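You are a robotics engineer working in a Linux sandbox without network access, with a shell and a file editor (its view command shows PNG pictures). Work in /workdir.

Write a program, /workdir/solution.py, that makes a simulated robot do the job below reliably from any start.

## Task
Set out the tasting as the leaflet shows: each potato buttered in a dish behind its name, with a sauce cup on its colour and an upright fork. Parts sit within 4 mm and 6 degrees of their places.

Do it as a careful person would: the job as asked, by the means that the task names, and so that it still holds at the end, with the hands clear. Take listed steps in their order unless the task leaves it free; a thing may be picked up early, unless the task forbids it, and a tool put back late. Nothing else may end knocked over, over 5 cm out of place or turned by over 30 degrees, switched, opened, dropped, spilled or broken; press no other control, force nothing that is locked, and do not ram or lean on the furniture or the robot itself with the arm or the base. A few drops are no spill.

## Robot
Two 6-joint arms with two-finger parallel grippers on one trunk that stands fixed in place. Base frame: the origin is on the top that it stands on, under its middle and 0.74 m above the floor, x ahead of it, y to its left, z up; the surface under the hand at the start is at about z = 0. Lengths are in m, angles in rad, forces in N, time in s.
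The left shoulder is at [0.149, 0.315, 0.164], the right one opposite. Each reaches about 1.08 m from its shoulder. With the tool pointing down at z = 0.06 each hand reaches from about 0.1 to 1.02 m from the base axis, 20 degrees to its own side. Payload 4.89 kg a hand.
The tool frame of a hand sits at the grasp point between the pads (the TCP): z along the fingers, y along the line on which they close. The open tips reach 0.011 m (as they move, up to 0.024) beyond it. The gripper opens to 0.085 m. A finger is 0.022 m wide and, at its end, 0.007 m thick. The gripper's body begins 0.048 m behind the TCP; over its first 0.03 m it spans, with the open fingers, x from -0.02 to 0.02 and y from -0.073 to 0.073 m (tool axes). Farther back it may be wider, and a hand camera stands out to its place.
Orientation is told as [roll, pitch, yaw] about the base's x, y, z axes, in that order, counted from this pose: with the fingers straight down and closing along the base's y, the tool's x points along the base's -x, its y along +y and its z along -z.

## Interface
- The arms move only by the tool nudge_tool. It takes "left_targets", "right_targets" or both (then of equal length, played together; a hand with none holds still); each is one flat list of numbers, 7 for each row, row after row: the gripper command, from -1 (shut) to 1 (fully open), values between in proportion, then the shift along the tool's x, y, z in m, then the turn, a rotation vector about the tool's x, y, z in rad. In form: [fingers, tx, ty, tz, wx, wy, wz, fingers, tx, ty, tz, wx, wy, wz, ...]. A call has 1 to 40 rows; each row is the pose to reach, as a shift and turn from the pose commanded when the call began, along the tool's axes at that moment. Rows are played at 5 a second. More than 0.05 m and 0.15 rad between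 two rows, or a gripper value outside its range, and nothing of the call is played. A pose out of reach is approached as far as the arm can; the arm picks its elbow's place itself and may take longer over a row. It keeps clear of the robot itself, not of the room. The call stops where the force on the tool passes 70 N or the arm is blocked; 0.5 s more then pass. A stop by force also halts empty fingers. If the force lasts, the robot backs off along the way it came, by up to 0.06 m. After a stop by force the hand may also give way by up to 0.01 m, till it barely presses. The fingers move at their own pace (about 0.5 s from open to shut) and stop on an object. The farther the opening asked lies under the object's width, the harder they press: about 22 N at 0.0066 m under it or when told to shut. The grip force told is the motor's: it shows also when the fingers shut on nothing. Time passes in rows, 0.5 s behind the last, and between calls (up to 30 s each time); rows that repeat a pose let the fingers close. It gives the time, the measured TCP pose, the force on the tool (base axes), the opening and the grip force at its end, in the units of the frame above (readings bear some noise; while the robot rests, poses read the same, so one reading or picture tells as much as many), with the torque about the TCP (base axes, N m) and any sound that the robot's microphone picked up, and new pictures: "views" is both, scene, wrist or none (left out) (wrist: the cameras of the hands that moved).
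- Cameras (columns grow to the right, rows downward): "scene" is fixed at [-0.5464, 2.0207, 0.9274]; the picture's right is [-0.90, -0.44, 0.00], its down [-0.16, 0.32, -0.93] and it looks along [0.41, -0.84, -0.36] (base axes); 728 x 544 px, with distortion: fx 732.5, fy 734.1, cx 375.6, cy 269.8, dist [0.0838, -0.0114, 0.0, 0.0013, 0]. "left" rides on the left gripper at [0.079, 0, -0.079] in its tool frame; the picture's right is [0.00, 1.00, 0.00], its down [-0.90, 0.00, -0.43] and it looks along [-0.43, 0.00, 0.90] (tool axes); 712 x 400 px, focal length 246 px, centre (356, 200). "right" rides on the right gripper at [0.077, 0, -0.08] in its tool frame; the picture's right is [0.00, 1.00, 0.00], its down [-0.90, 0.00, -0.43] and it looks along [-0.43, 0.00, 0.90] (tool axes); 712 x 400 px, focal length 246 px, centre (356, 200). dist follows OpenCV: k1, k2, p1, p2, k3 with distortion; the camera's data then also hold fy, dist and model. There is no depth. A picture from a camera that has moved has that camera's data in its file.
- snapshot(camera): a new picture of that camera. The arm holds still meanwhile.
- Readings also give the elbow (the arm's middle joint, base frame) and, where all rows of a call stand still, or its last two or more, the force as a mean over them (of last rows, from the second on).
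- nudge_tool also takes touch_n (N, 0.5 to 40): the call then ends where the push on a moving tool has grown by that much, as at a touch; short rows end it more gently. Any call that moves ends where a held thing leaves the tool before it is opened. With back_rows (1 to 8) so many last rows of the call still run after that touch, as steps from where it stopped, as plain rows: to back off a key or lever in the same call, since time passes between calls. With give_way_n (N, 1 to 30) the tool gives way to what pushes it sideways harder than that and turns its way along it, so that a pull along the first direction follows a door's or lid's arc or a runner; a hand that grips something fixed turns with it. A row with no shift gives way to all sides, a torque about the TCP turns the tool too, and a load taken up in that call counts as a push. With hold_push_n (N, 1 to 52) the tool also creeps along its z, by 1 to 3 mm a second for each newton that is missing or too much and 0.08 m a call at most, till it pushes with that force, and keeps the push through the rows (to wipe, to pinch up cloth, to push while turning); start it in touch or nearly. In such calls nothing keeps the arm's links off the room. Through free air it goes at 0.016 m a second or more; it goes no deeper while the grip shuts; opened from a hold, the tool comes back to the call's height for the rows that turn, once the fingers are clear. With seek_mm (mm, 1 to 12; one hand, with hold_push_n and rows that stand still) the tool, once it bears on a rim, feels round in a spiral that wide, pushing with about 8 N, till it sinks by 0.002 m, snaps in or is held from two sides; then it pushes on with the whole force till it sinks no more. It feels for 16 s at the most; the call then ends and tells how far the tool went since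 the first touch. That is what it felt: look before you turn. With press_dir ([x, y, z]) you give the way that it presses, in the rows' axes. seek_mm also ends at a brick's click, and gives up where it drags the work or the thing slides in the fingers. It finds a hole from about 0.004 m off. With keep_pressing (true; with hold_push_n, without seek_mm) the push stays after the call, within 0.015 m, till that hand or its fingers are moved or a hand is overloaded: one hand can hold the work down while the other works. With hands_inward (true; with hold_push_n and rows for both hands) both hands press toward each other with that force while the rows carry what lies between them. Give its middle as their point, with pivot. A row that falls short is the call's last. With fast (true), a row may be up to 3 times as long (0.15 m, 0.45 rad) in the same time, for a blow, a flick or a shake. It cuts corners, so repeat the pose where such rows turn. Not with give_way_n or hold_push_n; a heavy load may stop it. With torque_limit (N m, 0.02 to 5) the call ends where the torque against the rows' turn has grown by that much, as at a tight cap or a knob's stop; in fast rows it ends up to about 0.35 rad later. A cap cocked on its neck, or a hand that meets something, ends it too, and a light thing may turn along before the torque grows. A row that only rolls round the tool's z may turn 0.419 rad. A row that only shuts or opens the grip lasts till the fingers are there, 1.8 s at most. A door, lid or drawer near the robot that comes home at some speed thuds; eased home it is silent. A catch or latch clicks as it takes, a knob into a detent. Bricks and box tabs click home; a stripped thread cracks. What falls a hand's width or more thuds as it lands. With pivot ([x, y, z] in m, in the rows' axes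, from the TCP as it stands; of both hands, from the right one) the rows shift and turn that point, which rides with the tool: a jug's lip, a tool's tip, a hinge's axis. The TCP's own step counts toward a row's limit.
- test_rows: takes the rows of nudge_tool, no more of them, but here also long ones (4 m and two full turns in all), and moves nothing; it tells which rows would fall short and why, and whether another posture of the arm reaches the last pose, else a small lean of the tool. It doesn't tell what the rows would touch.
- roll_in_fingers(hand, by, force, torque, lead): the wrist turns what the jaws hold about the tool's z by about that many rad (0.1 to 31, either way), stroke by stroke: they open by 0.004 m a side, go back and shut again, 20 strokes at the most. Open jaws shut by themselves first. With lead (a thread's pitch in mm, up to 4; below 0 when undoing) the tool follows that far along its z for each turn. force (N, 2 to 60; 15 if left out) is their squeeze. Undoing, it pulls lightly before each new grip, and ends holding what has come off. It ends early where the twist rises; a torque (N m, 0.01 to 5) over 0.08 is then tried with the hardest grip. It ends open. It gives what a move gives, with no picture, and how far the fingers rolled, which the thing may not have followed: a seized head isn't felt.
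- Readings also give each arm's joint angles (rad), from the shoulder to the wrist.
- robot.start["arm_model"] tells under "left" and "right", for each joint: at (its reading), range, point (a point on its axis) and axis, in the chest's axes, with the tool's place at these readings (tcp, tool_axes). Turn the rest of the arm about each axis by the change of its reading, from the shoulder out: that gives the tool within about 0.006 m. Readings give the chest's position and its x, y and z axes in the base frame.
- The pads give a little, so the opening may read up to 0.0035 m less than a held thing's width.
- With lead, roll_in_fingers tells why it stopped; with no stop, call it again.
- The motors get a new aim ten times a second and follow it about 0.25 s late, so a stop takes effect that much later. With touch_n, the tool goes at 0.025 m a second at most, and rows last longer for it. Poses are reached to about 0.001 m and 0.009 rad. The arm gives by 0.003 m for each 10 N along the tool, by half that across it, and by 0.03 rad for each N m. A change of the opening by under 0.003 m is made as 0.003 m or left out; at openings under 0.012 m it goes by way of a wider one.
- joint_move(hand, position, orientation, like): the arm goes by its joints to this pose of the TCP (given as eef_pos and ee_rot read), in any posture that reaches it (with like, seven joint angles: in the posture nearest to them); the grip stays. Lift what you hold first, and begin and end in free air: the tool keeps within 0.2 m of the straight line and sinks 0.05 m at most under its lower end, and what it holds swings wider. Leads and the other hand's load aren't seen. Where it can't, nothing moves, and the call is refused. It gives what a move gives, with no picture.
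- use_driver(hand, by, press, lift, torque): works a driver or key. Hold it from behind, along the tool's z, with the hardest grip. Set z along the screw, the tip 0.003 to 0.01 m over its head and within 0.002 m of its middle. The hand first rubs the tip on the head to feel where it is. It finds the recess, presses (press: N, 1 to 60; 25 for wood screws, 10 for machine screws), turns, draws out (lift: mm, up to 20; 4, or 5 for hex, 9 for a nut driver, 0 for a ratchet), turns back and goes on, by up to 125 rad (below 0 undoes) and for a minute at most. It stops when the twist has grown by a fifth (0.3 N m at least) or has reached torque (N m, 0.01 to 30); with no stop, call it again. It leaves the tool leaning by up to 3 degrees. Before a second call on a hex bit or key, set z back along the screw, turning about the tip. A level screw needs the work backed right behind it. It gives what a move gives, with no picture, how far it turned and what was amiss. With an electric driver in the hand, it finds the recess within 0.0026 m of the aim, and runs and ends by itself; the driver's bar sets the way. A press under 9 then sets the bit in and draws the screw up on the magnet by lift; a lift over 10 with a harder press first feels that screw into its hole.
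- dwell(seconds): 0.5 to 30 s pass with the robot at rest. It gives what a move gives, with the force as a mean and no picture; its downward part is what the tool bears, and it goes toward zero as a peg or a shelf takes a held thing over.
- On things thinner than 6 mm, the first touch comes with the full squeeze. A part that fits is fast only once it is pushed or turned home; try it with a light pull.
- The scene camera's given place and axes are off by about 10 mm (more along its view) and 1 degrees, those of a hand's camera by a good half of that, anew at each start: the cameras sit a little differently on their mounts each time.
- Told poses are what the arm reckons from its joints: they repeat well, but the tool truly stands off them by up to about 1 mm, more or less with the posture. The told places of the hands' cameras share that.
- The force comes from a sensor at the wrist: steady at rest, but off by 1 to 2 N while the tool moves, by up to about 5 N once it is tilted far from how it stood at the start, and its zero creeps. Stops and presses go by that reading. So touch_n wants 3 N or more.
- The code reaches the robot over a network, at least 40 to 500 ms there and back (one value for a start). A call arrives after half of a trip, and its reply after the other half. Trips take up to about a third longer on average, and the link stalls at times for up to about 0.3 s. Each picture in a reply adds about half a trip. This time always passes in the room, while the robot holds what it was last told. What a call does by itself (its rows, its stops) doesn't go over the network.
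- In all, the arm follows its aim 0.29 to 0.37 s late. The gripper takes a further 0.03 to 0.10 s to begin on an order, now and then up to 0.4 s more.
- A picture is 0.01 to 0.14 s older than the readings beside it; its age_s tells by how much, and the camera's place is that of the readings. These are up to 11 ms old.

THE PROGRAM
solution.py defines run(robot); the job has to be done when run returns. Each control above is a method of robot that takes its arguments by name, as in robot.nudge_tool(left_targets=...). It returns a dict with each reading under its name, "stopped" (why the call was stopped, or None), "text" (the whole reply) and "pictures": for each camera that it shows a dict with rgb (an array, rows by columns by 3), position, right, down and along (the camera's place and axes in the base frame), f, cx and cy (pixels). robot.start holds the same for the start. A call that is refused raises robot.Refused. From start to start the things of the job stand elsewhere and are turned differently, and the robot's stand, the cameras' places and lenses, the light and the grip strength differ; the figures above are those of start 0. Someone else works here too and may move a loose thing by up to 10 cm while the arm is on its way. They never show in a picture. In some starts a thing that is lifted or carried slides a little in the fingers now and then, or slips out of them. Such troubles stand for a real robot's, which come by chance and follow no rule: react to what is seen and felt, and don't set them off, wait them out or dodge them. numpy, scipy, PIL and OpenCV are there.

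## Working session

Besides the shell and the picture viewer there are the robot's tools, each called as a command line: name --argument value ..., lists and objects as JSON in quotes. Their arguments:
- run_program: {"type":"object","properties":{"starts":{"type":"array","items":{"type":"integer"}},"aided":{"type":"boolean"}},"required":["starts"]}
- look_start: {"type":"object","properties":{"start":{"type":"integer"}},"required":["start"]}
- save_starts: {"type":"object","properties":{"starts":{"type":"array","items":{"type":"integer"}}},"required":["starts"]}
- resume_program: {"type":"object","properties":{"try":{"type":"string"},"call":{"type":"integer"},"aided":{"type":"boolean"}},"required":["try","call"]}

Start 0 reads:
clock: 0.0
left_eef_pos: [0.4684, 0.5902, 0.2919]
left_ee_rot: [0.0, 0.0, 0.0]
left_ft_force: [0.0, 0.0, 0.0]
left_ft_torque: [0.0, 0.0, 0.0]
left_opening: 0.0851
left_grasp_force: 0.1
left_joint angles: [-0.703, -0.159, 0.0, 1.859, 1.698, 1.571, -0.703]
left_elbow: [0.0129, 0.371, 0.584]
right_eef_pos: [0.5128, -0.2276, 0.2619]
right_ee_rot: [0.0, 0.0, 0.0]
right_ft_force: [0.0, 0.0, 0.0]
right_ft_torque: [0.0, 0.0, 0.0]
right_opening: 0.0851
right_grasp_force: 0.0
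right_joint angles: [0.126, -0.023, 0.0, 1.812, 1.789, 1.571, 0.126]
right_elbow: [0.0499, -0.414, 0.5889]
chest position: [-0.0, 0.0001, 0.1641]
chest axes: [[1.0, 0.0, 0.0], [0.0, 1.0, 0.0], [0.0, 0.0, 1.0]]
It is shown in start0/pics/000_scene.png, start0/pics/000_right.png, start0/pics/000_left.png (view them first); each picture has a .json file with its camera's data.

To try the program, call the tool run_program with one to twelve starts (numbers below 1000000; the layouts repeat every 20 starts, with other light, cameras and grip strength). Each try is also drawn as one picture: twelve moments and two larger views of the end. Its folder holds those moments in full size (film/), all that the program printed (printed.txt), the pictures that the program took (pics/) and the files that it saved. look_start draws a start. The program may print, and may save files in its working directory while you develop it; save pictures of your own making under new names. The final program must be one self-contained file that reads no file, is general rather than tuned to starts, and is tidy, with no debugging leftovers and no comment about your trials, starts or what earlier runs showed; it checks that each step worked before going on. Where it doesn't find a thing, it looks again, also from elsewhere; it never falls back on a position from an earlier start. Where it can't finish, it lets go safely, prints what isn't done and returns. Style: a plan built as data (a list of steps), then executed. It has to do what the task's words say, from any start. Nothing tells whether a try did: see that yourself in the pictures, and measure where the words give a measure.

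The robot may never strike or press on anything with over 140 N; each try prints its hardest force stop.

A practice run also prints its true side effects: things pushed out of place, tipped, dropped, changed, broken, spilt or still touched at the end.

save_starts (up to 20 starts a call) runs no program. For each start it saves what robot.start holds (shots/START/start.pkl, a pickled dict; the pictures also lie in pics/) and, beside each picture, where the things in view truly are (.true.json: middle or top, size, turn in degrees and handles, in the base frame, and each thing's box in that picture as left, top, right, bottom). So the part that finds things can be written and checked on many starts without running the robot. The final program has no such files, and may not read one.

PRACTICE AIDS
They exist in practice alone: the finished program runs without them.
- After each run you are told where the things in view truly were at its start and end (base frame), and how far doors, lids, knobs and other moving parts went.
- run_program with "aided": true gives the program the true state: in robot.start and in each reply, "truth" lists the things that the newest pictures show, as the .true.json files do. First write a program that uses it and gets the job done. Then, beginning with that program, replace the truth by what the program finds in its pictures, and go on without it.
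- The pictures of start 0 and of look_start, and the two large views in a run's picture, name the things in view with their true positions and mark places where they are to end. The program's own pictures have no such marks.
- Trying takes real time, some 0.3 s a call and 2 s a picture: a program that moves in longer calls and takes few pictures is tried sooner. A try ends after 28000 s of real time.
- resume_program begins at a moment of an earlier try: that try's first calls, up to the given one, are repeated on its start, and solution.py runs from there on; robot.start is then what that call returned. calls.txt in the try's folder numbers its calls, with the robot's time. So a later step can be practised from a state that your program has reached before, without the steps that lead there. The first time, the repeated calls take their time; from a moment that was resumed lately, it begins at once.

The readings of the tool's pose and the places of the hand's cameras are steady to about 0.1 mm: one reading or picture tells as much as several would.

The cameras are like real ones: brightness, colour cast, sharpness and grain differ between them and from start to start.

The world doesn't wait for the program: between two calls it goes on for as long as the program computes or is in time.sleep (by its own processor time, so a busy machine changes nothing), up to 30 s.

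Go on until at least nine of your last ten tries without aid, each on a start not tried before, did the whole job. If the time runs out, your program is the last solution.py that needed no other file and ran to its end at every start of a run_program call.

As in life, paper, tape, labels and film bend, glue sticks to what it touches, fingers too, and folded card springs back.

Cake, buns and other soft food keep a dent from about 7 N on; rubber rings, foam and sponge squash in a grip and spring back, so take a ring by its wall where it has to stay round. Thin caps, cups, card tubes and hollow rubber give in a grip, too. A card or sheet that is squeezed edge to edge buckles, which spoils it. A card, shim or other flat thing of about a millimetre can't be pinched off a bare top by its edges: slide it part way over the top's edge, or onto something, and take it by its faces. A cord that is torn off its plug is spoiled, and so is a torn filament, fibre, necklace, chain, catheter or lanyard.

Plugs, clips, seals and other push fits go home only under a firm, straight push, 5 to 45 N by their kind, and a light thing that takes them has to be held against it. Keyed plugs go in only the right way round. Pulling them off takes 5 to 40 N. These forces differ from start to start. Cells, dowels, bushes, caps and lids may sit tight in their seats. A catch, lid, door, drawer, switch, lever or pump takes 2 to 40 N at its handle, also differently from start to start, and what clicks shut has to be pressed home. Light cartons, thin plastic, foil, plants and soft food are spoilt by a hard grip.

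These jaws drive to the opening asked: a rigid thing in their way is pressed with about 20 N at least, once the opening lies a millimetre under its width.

```bash
cd /workdir; ls -laR . | head -50; nproc; free -g; python3 -V
```

```text
.:
total 16
drwxr-xr-x  4 agent agent 4096 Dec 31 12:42 .
drwxr-xr-x 22 root  root  4096 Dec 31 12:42 ..
drwxr-xr-x  2 agent agent 4096 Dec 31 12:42 pics
drwxr-xr-x  3 agent agent 4096 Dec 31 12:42 start0

./pics:
total 8
drwxr-xr-x 2 agent agent 4096 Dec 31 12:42 .
drwxr-xr-x 4 agent agent 4096 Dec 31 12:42 ..

./start0:
total 12
drwxr-xr-x 3 agent agent 4096 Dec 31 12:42 .
drwxr-xr-x 4 agent agent 4096 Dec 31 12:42 ..
drwxr-xr-x 2 agent agent 4096 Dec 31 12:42 pics

./start0/pics:
total 1456
drwxr-xr-x 2 agent agent   4096 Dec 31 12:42 .
drwxr-xr-x 3 agent agent   4096 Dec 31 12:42 ..
-rw-r--r-- 1 agent agent    192 Jan  1  1970 000_left.json
-rw-r--r-- 1 agent agent 437126 Jan  1  1970 000_left.png
-rw-r--r-- 1 agent agent    194 Jan  1  1970 000_right.json
-rw-r--r-- 1 agent agent 428962 Jan  1  1970 000_right.png
-rw-r--r-- 1 agent agent    275 Jan  1  1970 000_scene.json
-rw-r--r-- 1 agent agent 598380 Jan  1  1970 000_scene.png
2
               total        used        free      shared  buff/cache   available
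Mem:               3           0           3           0           0           3
Swap:              0           0           0
Python 3.13.15
```

View /workdir/start0/pics/000_scene.png

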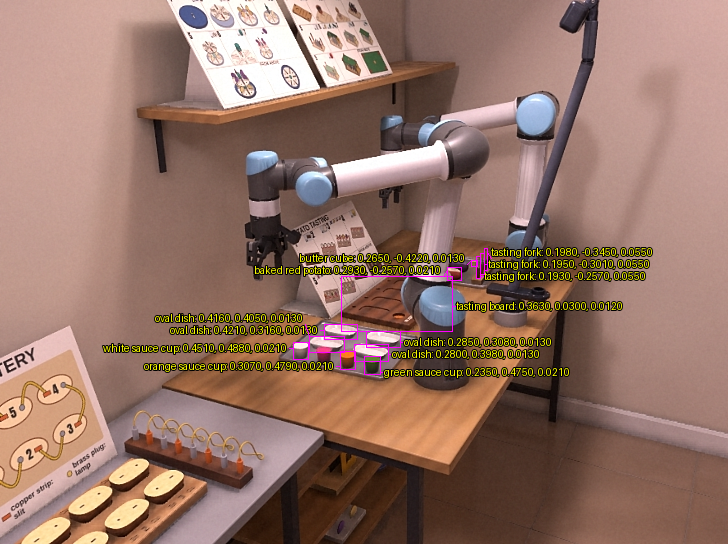

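View /workdir/start0/pics/000_right.png

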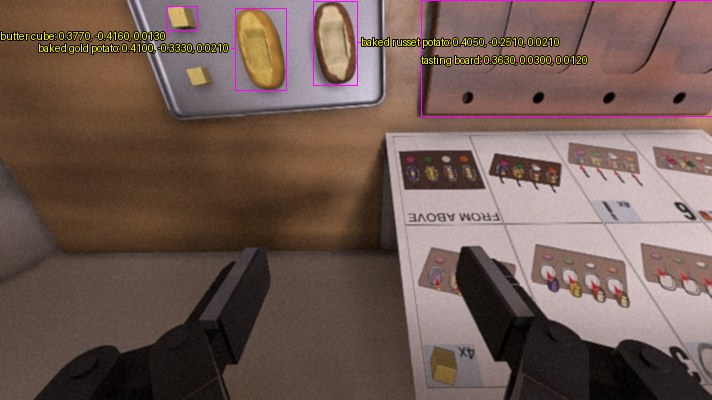

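View /workdir/start0/pics/000_left.png

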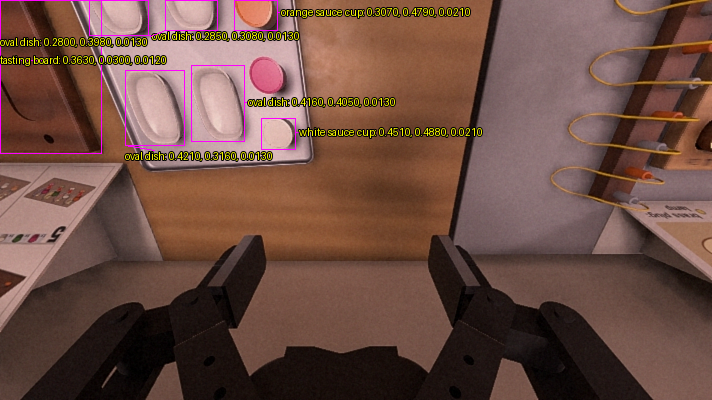

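save_starts --starts '[0,1,2,3,4,5,6,7,8,9,10,11,12,13,14,15,16,17,18,19]'

```text
shots/0: start.pkl, pics/000_scene.true.json, pics/000_right.true.json, pics/000_left.true.json
shots/1: start.pkl, pics/000_scene.true.json, pics/000_right.true.json, pics/000_left.true.json
shots/2: start.pkl, pics/000_scene.true.json, pics/000_right.true.json, pics/000_left.true.json
shots/3: start.pkl, pics/000_scene.true.json, pics/000_right.true.json, pics/000_left.true.json
shots/4: start.pkl, pics/000_scene.true.json, pics/000_right.true.json, pics/000_left.true.json
shots/5: start.pkl, pics/000_scene.true.json, pics/000_right.true.json, pics/000_left.true.json
shots/6: start.pkl, pics/000_scene.true.json, pics/000_right.true.json, pics/000_left.true.json
shots/7: start.pkl, pics/000_scene.true.json, pics/000_right.true.json, pics/000_left.true.json
shots/8: start.pkl, pics/000_scene.true.json, pics/000_right.true.json, pics/000_left.true.json
shots/9: start.pkl, pics/000_scene.true.json, pics/000_right.true.json, pics/000_left.true.json
shots/10: start.pkl, pics/000_scene.true.json, pics/000_right.true.json, pics/000_left.true.json
shots/11: start.pkl, pics/000_scene.true.json, pics/000_right.true.json, pics/000_left.true.json
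shots/12: start.pkl, pics/000_scene.true.json, pics/000_right.true.json, pics/000_left.true.json
shots/13: start.pkl, pics/000_scene.true.json, pics/000_right.true.json, pics/000_left.true.json
shots/14: start.pkl, pics/000_scene.true.json, pics/000_right.true.json, pics/000_left.true.json
shots/15: start.pkl, pics/000_scene.true.json, pics/000_right.true.json, pics/000_left.true.json
shots/16: start.pkl, pics/000_scene.true.json, pics/000_right.true.json, pics/000_left.true.json
shots/17: start.pkl, pics/000_scene.true.json, pics/000_right.true.json, pics/000_left.true.json
shots/18: start.pkl, pics/000_scene.true.json, pics/000_right.true.json, pics/000_left.true.json
shots/19: start.pkl, pics/000_scene.true.json, pics/000_right.true.json, pics/000_left.true.json
```

```bash
cd /workdir; cat start0/pics/*.json; pip list 2>/dev/null
```

```text
{"position": [0.3885, 0.591, 0.3704], "right": [-0.0013, 1.0, 0.0013], "down": [0.903, 0.0006, 0.4297], "along": [0.4297, 0.0017, -0.903], "f": 246.0, "cx": 356.0, "cy": 200.0, "age_s": 0.049}{"position": [0.4365, -0.2275, 0.3408], "right": [-0.0014, 1.0, 0.0013], "down": [0.903, 0.0007, 0.4297], "along": [0.4297, 0.0018, -0.903], "f": 246.0, "cx": 356.0, "cy": 200.0, "age_s": 0.049}{"position": [-0.5464, 2.0207, 0.9274], "right": [-0.8997, -0.4365, 0.0], "down": [-0.1572, 0.3241, -0.9329], "along": [0.4072, -0.8393, -0.3602], "f": 732.5, "cx": 375.6, "cy": 269.8, "fy": 734.1, "dist": [0.0838, -0.0114, 0.0, 0.0013, 0], "model": "radial", "age_s": 0.037}
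```

```bash
cd /workdir; ls -R shots/0; for f in shots/0/pics/*.true.json; do echo $f; cat $f; echo; done; python3 -c "
import pickle,pprint,numpy as np
s=pickle.load(open('shots/0/start.pkl','rb'))
for k,v in s.items():
    if k=='pictures':
        for c,p in v.items(): print(c,{a:(b if a!='rgb' else b.shape) for a,b in p.items()})
    else: print(k, ':', v)
import cv2,scipy,PIL; print(cv2.__version__,scipy.__version__,PIL.__version__,np.__version__)
"
```

```text
shots/0:
pics
start.pkl

shots/0/pics:
000_left.json
000_left.png
000_left.true.json
000_right.json
000_right.png
000_right.true.json
000_scene.json
000_scene.png
000_scene.true.json
shots/0/pics/000_left.true.json
{"time_s": 0.0, "things": [{"name": "tasting board", "centre": [0.363, 0.03, 0.012], "size": [0.35, 0.235, 0.024], "yaw": -91.0, "tilt": 0, "foot_top_z": [0.0, 0.024], "box": [0, 0, 101, 153]}, {"name": "oval dish", "centre": [0.285, 0.308, 0.013], "size": [0.058, 0.097, 0.017], "yaw": -85.0, "tilt": 0, "foot_top_z": [0.004, 0.021], "box": [89, 0, 148, 35]}, {"name": "baked russet potato", "centre": [0.405, -0.251, 0.021], "size": [0.076, 0.044, 0.035], "yaw": 7.0, "tilt": 0, "foot_top_z": [0.004, 0.039]}, {"name": "butter cube", "centre": [0.265, -0.422, 0.013], "size": [0.017, 0.017, 0.017], "yaw": -84.0, "tilt": 0, "foot_top_z": [0.004, 0.021]}, {"name": "orange sauce cup", "centre": [0.307, 0.479, 0.021], "size": [0.041, 0.041, 0.034], "yaw": -87.0, "tilt": 0, "foot_top_z": [0.004, 0.038], "box": [234, 0, 277, 30]}, {"name": "tasting fork", "centre": [0.193, -0.257, 0.055], "size": [0.013, 0.012, 0.094], "yaw": -87.0, "tilt": 0, "foot_top_z": [0.008, 0.102]}, {"name": "oval dish", "centre": [0.28, 0.398, 0.013], "size": [0.058, 0.097, 0.017], "yaw": -90.0, "tilt": 0, "foot_top_z": [0.004, 0.021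], "box": [165, 0, 217, 30]}, {"name": "baked red potato", "centre": [0.293, -0.257, 0.021], "size": [0.076, 0.044, 0.035], "yaw": 0.0, "tilt": 0, "foot_top_z": [0.004, 0.039]}, {"name": "white sauce cup", "centre": [0.451, 0.488, 0.021], "size": [0.041, 0.041, 0.034], "yaw": -87.0, "tilt": 0, "foot_top_z": [0.004, 0.038], "box": [261, 118, 295, 149]}, {"name": "tasting fork", "centre": [0.195, -0.301, 0.055], "size": [0.013, 0.012, 0.094], "yaw": -87.0, "tilt": 0, "foot_top_z": [0.008, 0.102]}, {"name": "oval dish", "centre": [0.421, 0.316, 0.013], "size": [0.058, 0.097, 0.017], "yaw": -88.0, "tilt": 0, "foot_top_z": [0.004, 0.021], "box": [125, 70, 184, 145]}, {"name": "baked gold potato", "centre": [0.41, -0.333, 0.021], "size": [0.077, 0.044, 0.035], "yaw": 5.0, "tilt": 0, "foot_top_z": [0.004, 0.039]}, {"name": "butter cube", "centre": [0.377, -0.416, 0.013], "size": [0.017, 0.017, 0.017], "yaw": -86.0, "tilt": 0, "foot_top_z": [0.004, 0.021]}, {"name": "green sauce cup", "centre": [0.235, 0.475, 0.021], "size": [0.041, 0.041, 0.034], "yaw": -87.0, "tilt": 0, "foot_top_z": [0.004, 0.038]}, {"name": "tasting fork", "centre": [0.198, -0.345, 0.055], "size": [0.013, 0.012, 0.094], "yaw": -87.0, "tilt": 0, "foot_top_z": [0.008, 0.102]}, {"name": "oval dish", "centre": [0.416, 0.405, 0.013], "size": [0.058, 0.097, 0.017], "yaw": -85.0, "tilt": 0, "foot_top_z": [0.004, 0.021], "box": [191, 65, 244, 141]}]}
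shots/0/pics/000_right.true.json
{"time_s": 0.0, "things": [{"name": "tasting board", "centre": [0.363, 0.03, 0.012], "size": [0.35, 0.235, 0.024], "yaw": -91.0, "tilt": 0, "foot_top_z": [0.0, 0.024], "box": [421, 0, 712, 116]}, {"name": "oval dish", "centre": [0.285, 0.308, 0.013], "size": [0.058, 0.097, 0.017], "yaw": -85.0, "tilt": 0, "foot_top_z": [0.004, 0.021]}, {"name": "baked russet potato", "centre": [0.405, -0.251, 0.021], "size": [0.076, 0.044, 0.035], "yaw": 7.0, "tilt": 0, "foot_top_z": [0.004, 0.039], "box": [313, 1, 357, 85]}, {"name": "butter cube", "centre": [0.265, -0.422, 0.013], "size": [0.017, 0.017, 0.017], "yaw": -84.0, "tilt": 0, "foot_top_z": [0.004, 0.021]}, {"name": "orange sauce cup", "centre": [0.307, 0.479, 0.021], "size": [0.041, 0.041, 0.034], "yaw": -87.0, "tilt": 0, "foot_top_z": [0.004, 0.038]}, {"name": "tasting fork", "centre": [0.193, -0.257, 0.055], "size": [0.013, 0.012, 0.094], "yaw": -87.0, "tilt": 0, "foot_top_z": [0.008, 0.102]}, {"name": "oval dish", "centre": [0.28, 0.398, 0.013], "size": [0.058, 0.097, 0.017], "yaw": -90.0, "tilt": 0, "foot_top_z": [0.004, 0.021]}, {"name": "baked red potato", "centre": [0.293, -0.257, 0.021], "size": [0.076, 0.044, 0.035], "yaw": 0.0, "tilt": 0, "foot_top_z": [0.004, 0.039]}, {"name": "white sauce cup", "centre": [0.451, 0.488, 0.021], "size": [0.041, 0.041, 0.034], "yaw": -87.0, "tilt": 0, "foot_top_z": [0.004, 0.038]}, {"name": "tasting fork", "centre": [0.195, -0.301, 0.055], "size": [0.013, 0.012, 0.094], "yaw": -87.0, "tilt": 0, "foot_top_z": [0.008, 0.102]}, {"name": "oval dish", "centre": [0.421, 0.316, 0.013], "size": [0.058, 0.097, 0.017], "yaw": -88.0, "tilt": 0, "foot_top_z": [0.004, 0.021]}, {"name": "baked gold potato", "centre": [0.41, -0.333, 0.021], "size": [0.077, 0.044, 0.035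], "yaw": 5.0, "tilt": 0, "foot_top_z": [0.004, 0.039], "box": [235, 8, 286, 90]}, {"name": "butter cube", "centre": [0.377, -0.416, 0.013], "size": [0.017, 0.017, 0.017], "yaw": -86.0, "tilt": 0, "foot_top_z": [0.004, 0.021], "box": [167, 6, 197, 30]}, {"name": "green sauce cup", "centre": [0.235, 0.475, 0.021], "size": [0.041, 0.041, 0.034], "yaw": -87.0, "tilt": 0, "foot_top_z": [0.004, 0.038]}, {"name": "tasting fork", "centre": [0.198, -0.345, 0.055], "size": [0.013, 0.012, 0.094], "yaw": -87.0, "tilt": 0, "foot_top_z": [0.008, 0.102]}, {"name": "oval dish", "centre": [0.416, 0.405, 0.013], "size": [0.058, 0.097, 0.017], "yaw": -85.0, "tilt": 0, "foot_top_z": [0.004, 0.021]}]}
shots/0/pics/000_scene.true.json
{"time_s": 0.0, "things": [{"name": "tasting board", "centre": [0.363, 0.03, 0.012], "size": [0.35, 0.235, 0.024], "yaw": -91.0, "tilt": 0, "foot_top_z": [0.0, 0.024], "box": [341, 276, 452, 331]}, {"name": "oval dish", "centre": [0.285, 0.308, 0.013], "size": [0.058, 0.097, 0.017], "yaw": -85.0, "tilt": 0, "foot_top_z": [0.004, 0.021], "box": [366, 331, 400, 347]}, {"name": "baked russet potato", "centre": [0.405, -0.251, 0.021], "size": [0.076, 0.044, 0.035], "yaw": 7.0, "tilt": 0, "foot_top_z": [0.004, 0.039]}, {"name": "butter cube", "centre": [0.265, -0.422, 0.013], "size": [0.017, 0.017, 0.017], "yaw": -84.0, "tilt": 0, "foot_top_z": [0.004, 0.021], "box": [471, 260, 477, 266]}, {"name": "orange sauce cup", "centre": [0.307, 0.479, 0.021], "size": [0.041, 0.041, 0.034], "yaw": -87.0, "tilt": 0, "foot_top_z": [0.004, 0.038], "box": [340, 351, 355, 369]}, {"name": "tasting fork", "centre": [0.193, -0.257, 0.055], "size": [0.013, 0.012, 0.094], "yaw": -87.0, "tilt": 0, "foot_top_z": [0.008, 0.102], "box": [476, 256, 480, 278]}, {"name": "oval dish", "centre":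 [0.28, 0.398, 0.013], "size": [0.058, 0.097, 0.017], "yaw": -90.0, "tilt": 0, "foot_top_z": [0.004, 0.021], "box": [354, 344, 388, 361]}, {"name": "baked red potato", "centre": [0.293, -0.257, 0.021], "size": [0.076, 0.044, 0.035], "yaw": 0.0, "tilt": 0, "foot_top_z": [0.004, 0.039], "box": [447, 267, 461, 280]}, {"name": "white sauce cup", "centre": [0.451, 0.488, 0.021], "size": [0.041, 0.041, 0.034], "yaw": -87.0, "tilt": 0, "foot_top_z": [0.004, 0.038], "box": [293, 342, 308, 359]}, {"name": "tasting fork", "centre": [0.195, -0.301, 0.055], "size": [0.013, 0.012, 0.094], "yaw": -87.0, "tilt": 0, "foot_top_z": [0.008, 0.102], "box": [480, 253, 484, 274]}, {"name": "oval dish", "centre": [0.421, 0.316, 0.013], "size": [0.058, 0.097, 0.017], "yaw": -88.0, "tilt": 0, "foot_top_z": [0.004, 0.021], "box": [324, 324, 357, 339]}, {"name": "baked gold potato", "centre": [0.41, -0.333, 0.021], "size": [0.077, 0.044, 0.035], "yaw": 5.0, "tilt": 0, "foot_top_z": [0.004, 0.039]}, {"name": "butter cube", "centre": [0.377, -0.416, 0.013], "size": [0.017, 0.017, 0.017], "yaw": -86.0, "tilt": 0, "foot_top_z": [0.004, 0.021]}, {"name": "green sauce cup", "centre": [0.235, 0.475, 0.021], "size": [0.041, 0.041, 0.034], "yaw": -87.0, "tilt": 0, "foot_top_z": [0.004, 0.038], "box": [364, 356, 380, 374]}, {"name": "tasting fork", "centre": [0.198, -0.345, 0.055], "size": [0.013, 0.012, 0.094], "yaw": -87.0, "tilt": 0, "foot_top_z": [0.008, 0.102], "box": [484, 248, 487, 270]}, {"name": "oval dish", "centre": [0.416, 0.405, 0.013], "size": [0.058, 0.097, 0.017], "yaw": -85.0, "tilt": 0, "foot_top_z": [0.004, 0.021], "box": [309, 336, 344, 352]}]}
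stopped : None
text : clock: 0.0
left_eef_pos: [0.4684, 0.5902, 0.2919]
left_ee_rot: [0.0, 0.0, 0.0]
left_ft_force: [0.0, 0.0, 0.0]
left_ft_torque: [0.0, 0.0, 0.0]
left_opening: 0.0851
left_grasp_force: 0.1
left_joint angles: [-0.703, -0.159, 0.0, 1.859, 1.698, 1.571, -0.703]
left_elbow: [0.0129, 0.371, 0.584]
right_eef_pos: [0.5128, -0.2276, 0.2619]
right_ee_rot: [0.0, 0.0, 0.0]
right_ft_force: [0.0, 0.0, 0.0]
right_ft_torque: [0.0, 0.0, 0.0]
right_opening: 0.0851
right_grasp_force: 0.0
right_joint angles: [0.126, -0.023, 0.0, 1.812, 1.789, 1.571, 0.126]
right_elbow: [0.0499, -0.414, 0.5889]
chest position: [-0.0, 0.0001, 0.1641]
chest axes: [[1.0, 0.0, 0.0], [0.0, 1.0, 0.0], [0.0, 0.0, 1.0]]
clock : 0.0
left_eef_pos : [0.4684, 0.5902, 0.2919]
left_ee_rot : [0.0, 0.0, 0.0]
left_ft_force : [0.0, 0.0, 0.0]
left_ft_torque : [0.0, 0.0, 0.0]
left_opening : 0.0851
left_grasp_force : 0.1
left_joint angles : [-0.703, -0.159, 0.0, 1.859, 1.698, 1.571, -0.703]
left_elbow : [0.0129, 0.371, 0.584]
right_eef_pos : [0.5128, -0.2276, 0.2619]
right_ee_rot : [0.0, 0.0, 0.0]
right_ft_force : [0.0, 0.0, 0.0]
right_ft_torque : [0.0, 0.0, 0.0]
right_opening : 0.0851
right_grasp_force : 0.0
right_joint angles : [0.126, -0.023, 0.0, 1.812, 1.789, 1.571, 0.126]
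right_elbow : [0.0499, -0.414, 0.5889]
chest position : [-0.0, 0.0001, 0.1641]
chest axes : [[1.0, 0.0, 0.0], [0.0, 1.0, 0.0], [0.0, 0.0, 1.0]]
scene {'position': array([-0.5464,  2.0207,  0.9274]), 'right': array([-0.8997, -0.4365,  0.    ]), 'down': array([-0.1572,  0.3241, -0.9329]), 'along': array([ 0.4072, -0.8393, -0.3602]), 'f': 732.5, 'cx': 375.6, 'cy': 269.8, 'fy': 734.1, 'dist': array([ 0.0838, -0.0114,  0.    ,  0.0013,  0.    ]), 'model': 'radial', 'age_s': 0.037, 'rgb': (544, 728, 3)}
right {'position': array([ 0.4365, -0.2275,  0.3408]), 'right': array([-0.0014,  1.    ,  0.0013]), 'down': array([9.030e-01, 7.000e-04, 4.297e-01]), 'along': array([ 0.4297,  0.0018, -0.903 ]), 'f': 246.0, 'cx': 356.0, 'cy': 200.0, 'age_s': 0.049, 'rgb': (400, 712, 3)}
left {'position': array([0.3885, 0.591 , 0.3704]), 'right': array([-0.0013,  1.    ,  0.0013]), 'down': array([9.030e-01, 6.000e-04, 4.297e-01]), 'along': array([ 0.4297,  0.0017, -0.903 ]), 'f': 246.0, 'cx': 356.0, 'cy': 200.0, 'age_s': 0.049, 'rgb': (400, 712, 3)}
arm_model : {'left': {'at': [-0.70337, -0.159, 0.0, 1.8579, 1.69908, 1.5708, -0.70337], 'range': [[-2.96706, 2.96706], [-1.65806, 1.95477], [0.0, 0.0], [0.03491, 2.86234], [-1.15192, 4.76475], [-2.96706, 2.96706], [-3.05433, 3.05433]], 'point': [[0.06, 0.42, 0.0], [0.1492, 0.3147, 0.0], [0.1492, 0.3147, 0.0], [0.0132, 0.3711, 0.4197], [0.3097, 0.6226, 0.3696], [0.3918, 0.5257, 0.3696], [0.4681, 0.5904, 0.2696]], 'axis': [[0.0, 0.0, -1.0], [-0.6467, 0.7627, 0.0], [0.0, 0.0, 0.0], [-0.6467, 0.7627, 0.0], [0.6467, -0.7627, 0.0], [0.7627, 0.6467, 0.0002], [-0.0002, -0.0001, 1.0]], 'slides': [False, False, False, False, False, False, False], 'tcp': [0.4682, 0.5904, 0.1276], 'tool_axes': [[-1.0, 0.0, -0.0002], [0.0, 1.0, 0.0001], [0.0002, 0.0001, -1.0]]},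 'right': {'at': [0.12584, -0.02234, 0.0, 1.81165, 1.78966, 1.57062, 0.12549], 'range': [[-2.96706, 2.96706], [-1.65806, 1.95477], [0.0, 0.0], [0.03491, 2.86234], [-1.15192, 4.76475], [-2.96706, 2.96706], [-3.05433, 3.05433]], 'point': [[0.06, -0.42, 0.0], [0.0427, -0.2831, 0.0], [0.0427, -0.2831, 0.0], [0.0497, -0.4142, 0.4249], [0.4294, -0.3662, 0.34], [0.4134, -0.2402, 0.34], [0.5127, -0.2277, 0.24]], 'axis': [[0.0, 0.0, 1.0], [-0.1255, 0.9921, 0.0], [0.0, 0.0, 0.0], [-0.1255, 0.9921, 0.0], [0.1255, -0.9921, 0.0], [-0.9921, -0.1255, -0.0004], [0.0004, 0.0002, -1.0]], 'slides': [False, False, False, False, False, False, False], 'tcp': [0.5127, -0.2276, 0.098], 'tool_axes': [[-1.0, -0.0003, -0.0004], [-0.0003, 1.0, 0.0002], [0.0004, 0.0002, -1.0]]}}
4.12.0 1.16.1 12.3.0 2.3.5
```

```bash
cd /workdir; mkdir -p dev; cat > dev/mont.py <<'E'
import sys
from PIL import Image
def mont(files,out,cols=2,scale=1.0):
    ims=[Image.open(f).convert('RGB') if isinstance(f,str) else Image.fromarray(f) for f in files]
    ims=[i.resize((int(i.width*scale),int(i.height*scale)),Image.LANCZOS) for i in ims]
    w=max(i.width for i in ims);h=max(i.height for i in ims)
    rows=(len(ims)+cols-1)//cols
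    M=Image.new('RGB',(w*cols,h*rows))
    for k,i in enumerate(ims): M.paste(i,((k%cols)*w,(k//cols)*h))
    M.save(out)
if __name__=='__main__':
    mont(sys.argv[4:],sys.argv[1],int(sys.argv[2]),float(sys.argv[3]))
E
python3 dev/mont.py dev/m1.png 3 0.9 shots/{1,2,3,4,5,6}/pics/000_scene.png
python3 - <<'E'
import json,pickle
for s in range(20):
    t=json.load(open(f'shots/{s}/pics/000_scene.true.json'))['things']
    st=pickle.load(open(f'shots/{s}/start.pkl','rb'))
    print('==',s,st['left_eef_pos'],st['right_eef_pos'],st['left_ee_rot'],st['pictures']['scene']['position'],st['pictures']['left']['f'],st['pictures']['left']['rgb'].shape, st['chest position'], 'dist' in st['pictures']['left'])
    if s<5:
      for o in sorted(t,key=lambda o:o['name']): print('   ',o['name'],o['centre'],o['size'],o['yaw'],o['tilt'])
    else:
      for o in t:
        if 'board' in o['name']: print('   ',o['name'],o['centre'],o['size'],o['yaw'],o['tilt'])
E
```

```text
== 0 [0.4684, 0.5902, 0.2919] [0.5128, -0.2276, 0.2619] [0.0, 0.0, 0.0] [-0.5464  2.0207  0.9274] 246.0 (400, 712, 3) [-0.0, 0.0001, 0.1641] False
    baked gold potato [0.41, -0.333, 0.021] [0.077, 0.044, 0.035] 5.0 0
    baked red potato [0.293, -0.257, 0.021] [0.076, 0.044, 0.035] 0.0 0
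    baked russet potato [0.405, -0.251, 0.021] [0.076, 0.044, 0.035] 7.0 0
    butter cube [0.265, -0.422, 0.013] [0.017, 0.017, 0.017] -84.0 0
    butter cube [0.377, -0.416, 0.013] [0.017, 0.017, 0.017] -86.0 0
    green sauce cup [0.235, 0.475, 0.021] [0.041, 0.041, 0.034] -87.0 0
    orange sauce cup [0.307, 0.479, 0.021] [0.041, 0.041, 0.034] -87.0 0
    oval dish [0.285, 0.308, 0.013] [0.058, 0.097, 0.017] -85.0 0
    oval dish [0.28, 0.398, 0.013] [0.058, 0.097, 0.017] -90.0 0
    oval dish [0.421, 0.316, 0.013] [0.058, 0.097, 0.017] -88.0 0
    oval dish [0.416, 0.405, 0.013] [0.058, 0.097, 0.017] -85.0 0
    tasting board [0.363, 0.03, 0.012] [0.35, 0.235, 0.024] -91.0 0
    tasting fork [0.193, -0.257, 0.055] [0.013, 0.012, 0.094] -87.0 0
    tasting fork [0.195, -0.301, 0.055] [0.013, 0.012, 0.094] -87.0 0
    tasting fork [0.198, -0.345, 0.055] [0.013, 0.012, 0.094] -87.0 0
    white sauce cup [0.451, 0.488, 0.021] [0.041, 0.041, 0.034] -87.0 0
== 1 [0.5491, 0.1148, 0.3479] [0.5864, -0.3956, 0.3263] [0.0, 0.0, 0.0] [0.0795 0.8799 0.5109] 246.0 (400, 712, 3) [0.0001, 0.0, 0.1642] False
    baked gold potato [0.44, -0.363, 0.021] [0.077, 0.044, 0.035] 0.0 0
    baked red potato [0.33, -0.278, 0.021] [0.076, 0.044, 0.035] -5.0 0
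    baked russet potato [0.442, -0.282, 0.021] [0.076, 0.044, 0.035] 2.0 0
    butter cube [0.288, -0.44, 0.013] [0.017, 0.017, 0.017] -89.0 0
    butter cube [0.344, -0.442, 0.013] [0.017, 0.017, 0.017] -96.0 0
    butter cube [0.4, -0.443, 0.013] [0.017, 0.017, 0.017] -91.0 0
    green sauce cup [0.223, 0.452, 0.021] [0.041, 0.041, 0.034] -90.0 0
    orange sauce cup [0.295, 0.452, 0.021] [0.041, 0.041, 0.034] -90.0 0
    oval dish [0.263, 0.282, 0.013] [0.058, 0.097, 0.017] -88.0 0
    oval dish [0.263, 0.372, 0.013] [0.058, 0.097, 0.017] -93.0 0
    oval dish [0.399, 0.282, 0.013] [0.058, 0.097, 0.017] -91.0 0
    tasting board [0.348, 0.024, 0.012] [0.35, 0.235, 0.024] -87.0 0
    tasting fork [0.23, -0.269, 0.055] [0.013, 0.012, 0.094] -92.0 0
    tasting fork [0.229, -0.313, 0.055] [0.013, 0.012, 0.094] -92.0 0
    tasting fork [0.228, -0.357, 0.055] [0.013, 0.012, 0.094] -92.0 0
    white sauce cup [0.439, 0.452, 0.021] [0.041, 0.041, 0.034] -90.0 0
== 2 [0.5484, 0.1175, 0.2814] [0.5372, -0.2856, 0.3261] [0.0, 0.002, 0.0] [ 0.0686 -0.1916  1.0868] 246.0 (400, 712, 3) [0.0001, 0.0001, 0.1638] False
    baked gold potato [0.41, -0.365, 0.021] [0.077, 0.044, 0.035] 0.0 0
    baked red potato [0.301, -0.278, 0.021] [0.076, 0.044, 0.035] -5.0 0
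    baked russet potato [0.413, -0.283, 0.021] [0.076, 0.044, 0.035] 2.0 0
    butter cube [0.257, -0.44, 0.013] [0.017, 0.017, 0.017] -89.0 0
    butter cube [0.313, -0.442, 0.013] [0.017, 0.017, 0.017] -96.0 0
    butter cube [0.369, -0.444, 0.013] [0.017, 0.017, 0.017] -91.0 0
    green sauce cup [0.223, 0.452, 0.021] [0.041, 0.041, 0.034] -90.0 0
    orange sauce cup [0.295, 0.452, 0.021] [0.041, 0.041, 0.034] -90.0 0
    oval dish [0.263, 0.282, 0.013] [0.058, 0.097, 0.017] -88.0 0
    oval dish [0.263, 0.372, 0.013] [0.058, 0.097, 0.017] -93.0 0
    oval dish [0.399, 0.282, 0.013] [0.058, 0.097, 0.017] -91.0 0
    tasting board [0.351, 0.015, 0.012] [0.35, 0.235, 0.024] -88.0 0
    tasting fork [0.202, -0.268, 0.055] [0.013, 0.012, 0.094] -92.0 0
    tasting fork [0.2, -0.312, 0.055] [0.013, 0.012, 0.094] -92.0 0
    tasting fork [0.198, -0.356, 0.055] [0.013, 0.012, 0.094] -92.0 0
    white sauce cup [0.439, 0.452, 0.021] [0.041, 0.041, 0.034] -90.0 0
== 3 [0.5366, 0.1644, 0.3073] [0.5471, -0.2705, 0.2727] [-0.002, -0.002, 0.0] [0.0027 0.9167 0.4887] 246.0 (400, 712, 3) [0.0001, 0.0, 0.164] False
    baked gold potato [0.419, -0.346, 0.021] [0.077, 0.044, 0.035] 0.0 0
    baked red potato [0.31, -0.259, 0.021] [0.076, 0.044, 0.035] -5.0 0
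    baked russet potato [0.422, -0.264, 0.021] [0.076, 0.044, 0.035] 2.0 0
    butter cube [0.266, -0.42, 0.013] [0.017, 0.017, 0.017] -89.0 0
    butter cube [0.322, -0.423, 0.013] [0.017, 0.017, 0.017] -96.0 0
    butter cube [0.378, -0.425, 0.013] [0.017, 0.017, 0.017] -91.0 0
    green sauce cup [0.224, 0.478, 0.021] [0.041, 0.041, 0.034] -83.0 0
    orange sauce cup [0.295, 0.487, 0.021] [0.041, 0.041, 0.034] -83.0 0
    oval dish [0.285, 0.315, 0.013] [0.058, 0.097, 0.017] -81.0 0
    oval dish [0.274, 0.404, 0.013] [0.058, 0.097, 0.017] -86.0 0
    oval dish [0.42, 0.332, 0.013] [0.058, 0.097, 0.017] -84.0 0
    tasting board [0.331, 0.03, 0.012] [0.35, 0.235, 0.024] -91.0 0
    tasting fork [0.21, -0.249, 0.055] [0.013, 0.012, 0.094] -92.0 0
    tasting fork [0.209, -0.293, 0.055] [0.013, 0.012, 0.094] -92.0 0
    tasting fork [0.207, -0.337, 0.055] [0.013, 0.012, 0.094] -92.0 0
    white sauce cup [0.438, 0.506, 0.021] [0.041, 0.041, 0.034] -83.0 0
== 4 [0.4696, 0.3067, 0.2457] [0.5429, -0.1421, 0.277] [0.0, 0.0, 0.0] [-0.0138  0.0458  1.0919] 246.0 (400, 712, 3) [-0.0001, -0.0, 0.1639] False
    baked gold potato [0.405, -0.259, 0.021] [0.077, 0.044, 0.035] 2.0 0
    baked red potato [0.292, -0.177, 0.021] [0.076, 0.044, 0.035] -3.0 0
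    baked russet potato [0.404, -0.177, 0.021] [0.076, 0.044, 0.035] 4.0 0
    butter cube [0.256, -0.34, 0.013] [0.017, 0.017, 0.017] -87.0 0
    butter cube [0.312, -0.34, 0.013] [0.017, 0.017, 0.017] -94.0 0
    butter cube [0.368, -0.34, 0.013] [0.017, 0.017, 0.017] -89.0 0
    green sauce cup [0.242, 0.595, 0.021] [0.041, 0.041, 0.034] -95.0 0
    orange sauce cup [0.314, 0.589, 0.021] [0.041, 0.041, 0.034] -95.0 0
    oval dish [0.267, 0.423, 0.013] [0.058, 0.097, 0.017] -93.0 0
    oval dish [0.275, 0.512, 0.013] [0.058, 0.097, 0.017] -98.0 0
    oval dish [0.403, 0.411, 0.013] [0.058, 0.097, 0.017] -96.0 0
    tasting board [0.322, 0.109, 0.012] [0.35, 0.235, 0.024] -90.0 0
    tasting fork [0.192, -0.172, 0.055] [0.013, 0.012, 0.094] -90.0 0
    tasting fork [0.192, -0.216, 0.055] [0.013, 0.012, 0.094] -90.0 0
    tasting fork [0.193, -0.26, 0.055] [0.013, 0.012, 0.094] -90.0 0
    white sauce cup [0.457, 0.577, 0.021] [0.041, 0.041, 0.034] -95.0 0
== 5 [0.5402, 0.1517, 0.3013] [0.6362, -0.4625, 0.311] [0.0, 0.0, 0.0] [0.0645 0.9444 0.3883] 246.0 (400, 712, 3) [0.0001, 0.0001, 0.1642] False
    tasting board [0.353, 0.013, 0.012] [0.35, 0.235, 0.024] -89.0 0
== 6 [0.5455, 0.1317, 0.2929] [0.5024, -0.2488, 0.3177] [0.0, -0.002, 0.0] [-1.0131  2.3021  1.2225] 246.0 (400, 712, 3) [-0.0002, -0.0, 0.1641] False
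    tasting board [0.356, 0.014, 0.012] [0.35, 0.235, 0.024] -93.0 0
== 7 [0.5366, 0.1656, 0.2821] [0.5993, -0.294, 0.3177] [0.0, 0.0, 0.002] [0.0631 0.8886 0.4833] 246.0 (400, 712, 3) [0.0001, 0.0, 0.1639] False
    tasting board [0.326, 0.023, 0.012] [0.35, 0.235, 0.024] -91.0 0
== 8 [0.5442, 0.1368, 0.2519] [0.5533, -0.3749, 0.3134] [0.0, 0.0, 0.002] [-0.7387  1.2356  0.8261] 246.0 (400, 712, 3) [0.0, -0.0001, 0.164] False
    tasting board [0.327, 0.012, 0.012] [0.35, 0.235, 0.024] -89.0 0
== 9 [0.4375, 0.5286, 0.2853] [0.6162, -0.4446, 0.2596] [-0.002, -0.001, -0.003] [-0.0793 -0.0033  0.8412] 246.0 (400, 712, 3) [-0.0, -0.0, 0.1639] False
    tasting board [0.346, -0.024, 0.012] [0.35, 0.235, 0.024] -87.0 0
== 10 [0.5445, 0.1358, 0.3048] [0.5, -0.2559, 0.2614] [0.0, -0.002, 0.0] [0.0601 0.8991 0.5318] 246.0 (400, 712, 3) [-0.0, 0.0001, 0.1642] False
    tasting board [0.334, 0.018, 0.012] [0.35, 0.235, 0.024] -90.0 0
== 11 [0.5379, 0.1607, 0.3284] [0.54, -0.3672, 0.2508] [0.0, 0.0, 0.0] [-0.0534  0.1073  1.0723] 246.0 (400, 712, 3) [-0.0001, -0.0, 0.164] False
    tasting board [0.322, 0.018, 0.012] [0.35, 0.235, 0.024] -87.0 0
== 12 [0.5487, 0.1167, 0.3231] [0.5935, -0.3609, 0.3074] [0.0, 0.0, 0.0] [0.0648 0.1295 1.1107] 246.0 (400, 712, 3) [-0.0, 0.0, 0.164] False
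    tasting board [0.32, 0.029, 0.012] [0.35, 0.235, 0.024] -91.0 0
== 13 [0.538, 0.1614, 0.248] [0.6222, -0.285, 0.32] [0.0, 0.0, 0.0] [0.0181 0.8829 0.5364] 246.0 (400, 712, 3) [0.0001, -0.0001, 0.1638] False
    tasting board [0.357, 0.025, 0.012] [0.35, 0.235, 0.024] -92.0 0
== 14 [0.5738, 0.2255, 0.2535] [0.5641, -0.2861, 0.3044] [0.0, 0.0, 0.0] [-0.5549  1.7211  1.342 ] 246.0 (400, 712, 3) [-0.0001, 0.0001, 0.1641] False
    tasting board [0.343, 0.022, 0.012] [0.35, 0.235, 0.024] -95.0 0
== 15 [0.5248, 0.1979, 0.3381] [0.6249, -0.4298, 0.2488] [0.0, 0.0, 0.0] [-0.0422  0.8914  0.4838] 246.0 (400, 712, 3) [0.0001, -0.0001, 0.1639] False
    tasting board [0.345, 0.022, 0.012] [0.35, 0.235, 0.024] -91.0 0
== 16 [0.5314, 0.18, 0.2447] [0.5236, -0.2005, 0.254] [0.0, 0.0, 0.0] [-1.2259  2.228   1.1002] 246.0 (400, 712, 3) [0.0002, 0.0001, 0.1639] False
    tasting board [0.331, 0.07, 0.012] [0.35, 0.235, 0.024] -90.0 0
== 17 [0.5201, 0.2101, 0.3094] [0.5439, -0.3009, 0.2512] [0.0, -0.002, 0.0] [0.0445 0.2157 1.0797] 246.0 (400, 712, 3) [0.0, -0.0001, 0.1641] False
    tasting board [0.328, 0.012, 0.012] [0.35, 0.235, 0.024] -89.0 0
== 18 [0.3488, 0.8531, 0.3297] [0.5391, -0.1563, 0.2973] [0.0, 0.0, 0.0] [-0.0026  0.4756  1.2016] 246.0 (400, 712, 3) [-0.0002, -0.0002, 0.1639] False
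    tasting board [0.324, 0.118, 0.012] [0.35, 0.235, 0.024] -90.0 0
== 19 [0.5457, 0.1316, 0.2823] [0.6184, -0.3103, 0.2853] [-0.002, 0.0, 0.004] [-0.0335  0.8592  0.4681] 246.0 (400, 712, 3) [0.0, -0.0002, 0.1642] False
    tasting board [0.335, 0.025, 0.012] [0.35, 0.235, 0.024] -93.0 0
```

View /workdir/dev/m1.png

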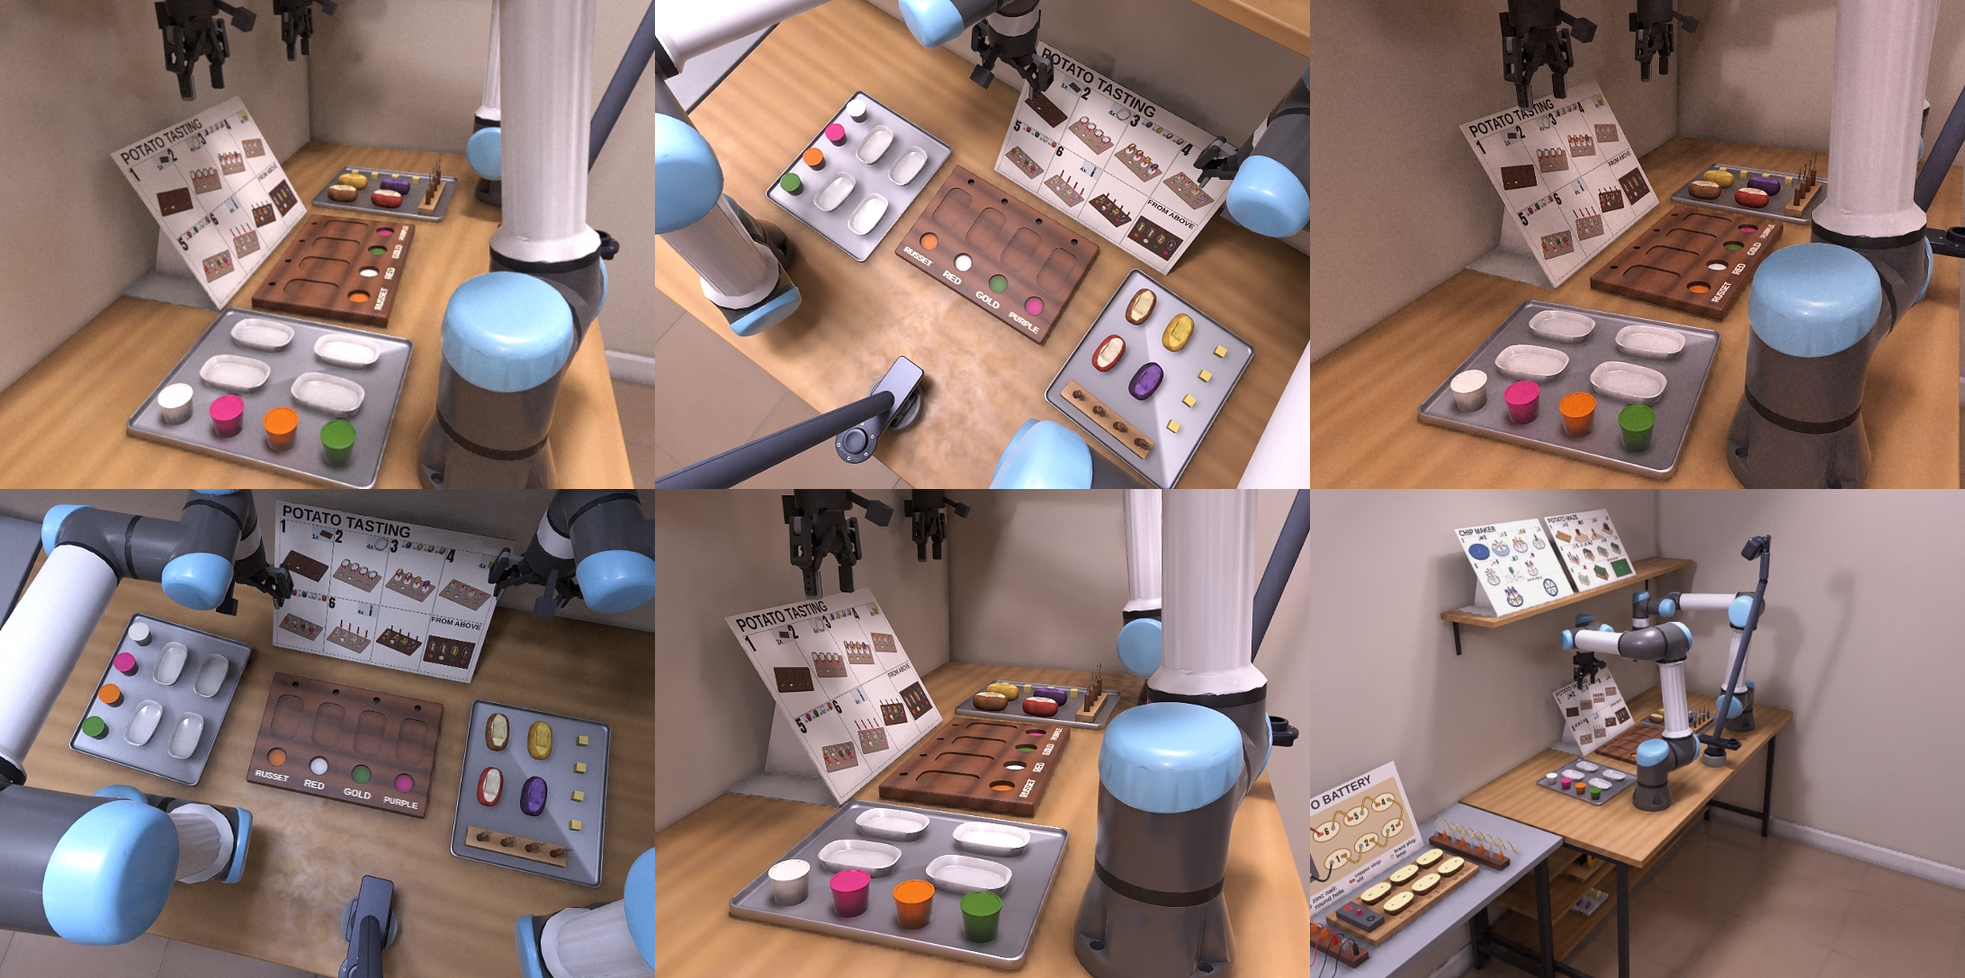

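```bash
cd /workdir; python3 dev/mont.py dev/m1.png 3 0.9 shots/{7,8,9,10,11,12}/pics/000_scene.png;  python3 dev/mont.py dev/m2.png 3 0.9 shots/{13,15,17,18,19,14}/pics/000_scene.png
```

```text
(no output)
```

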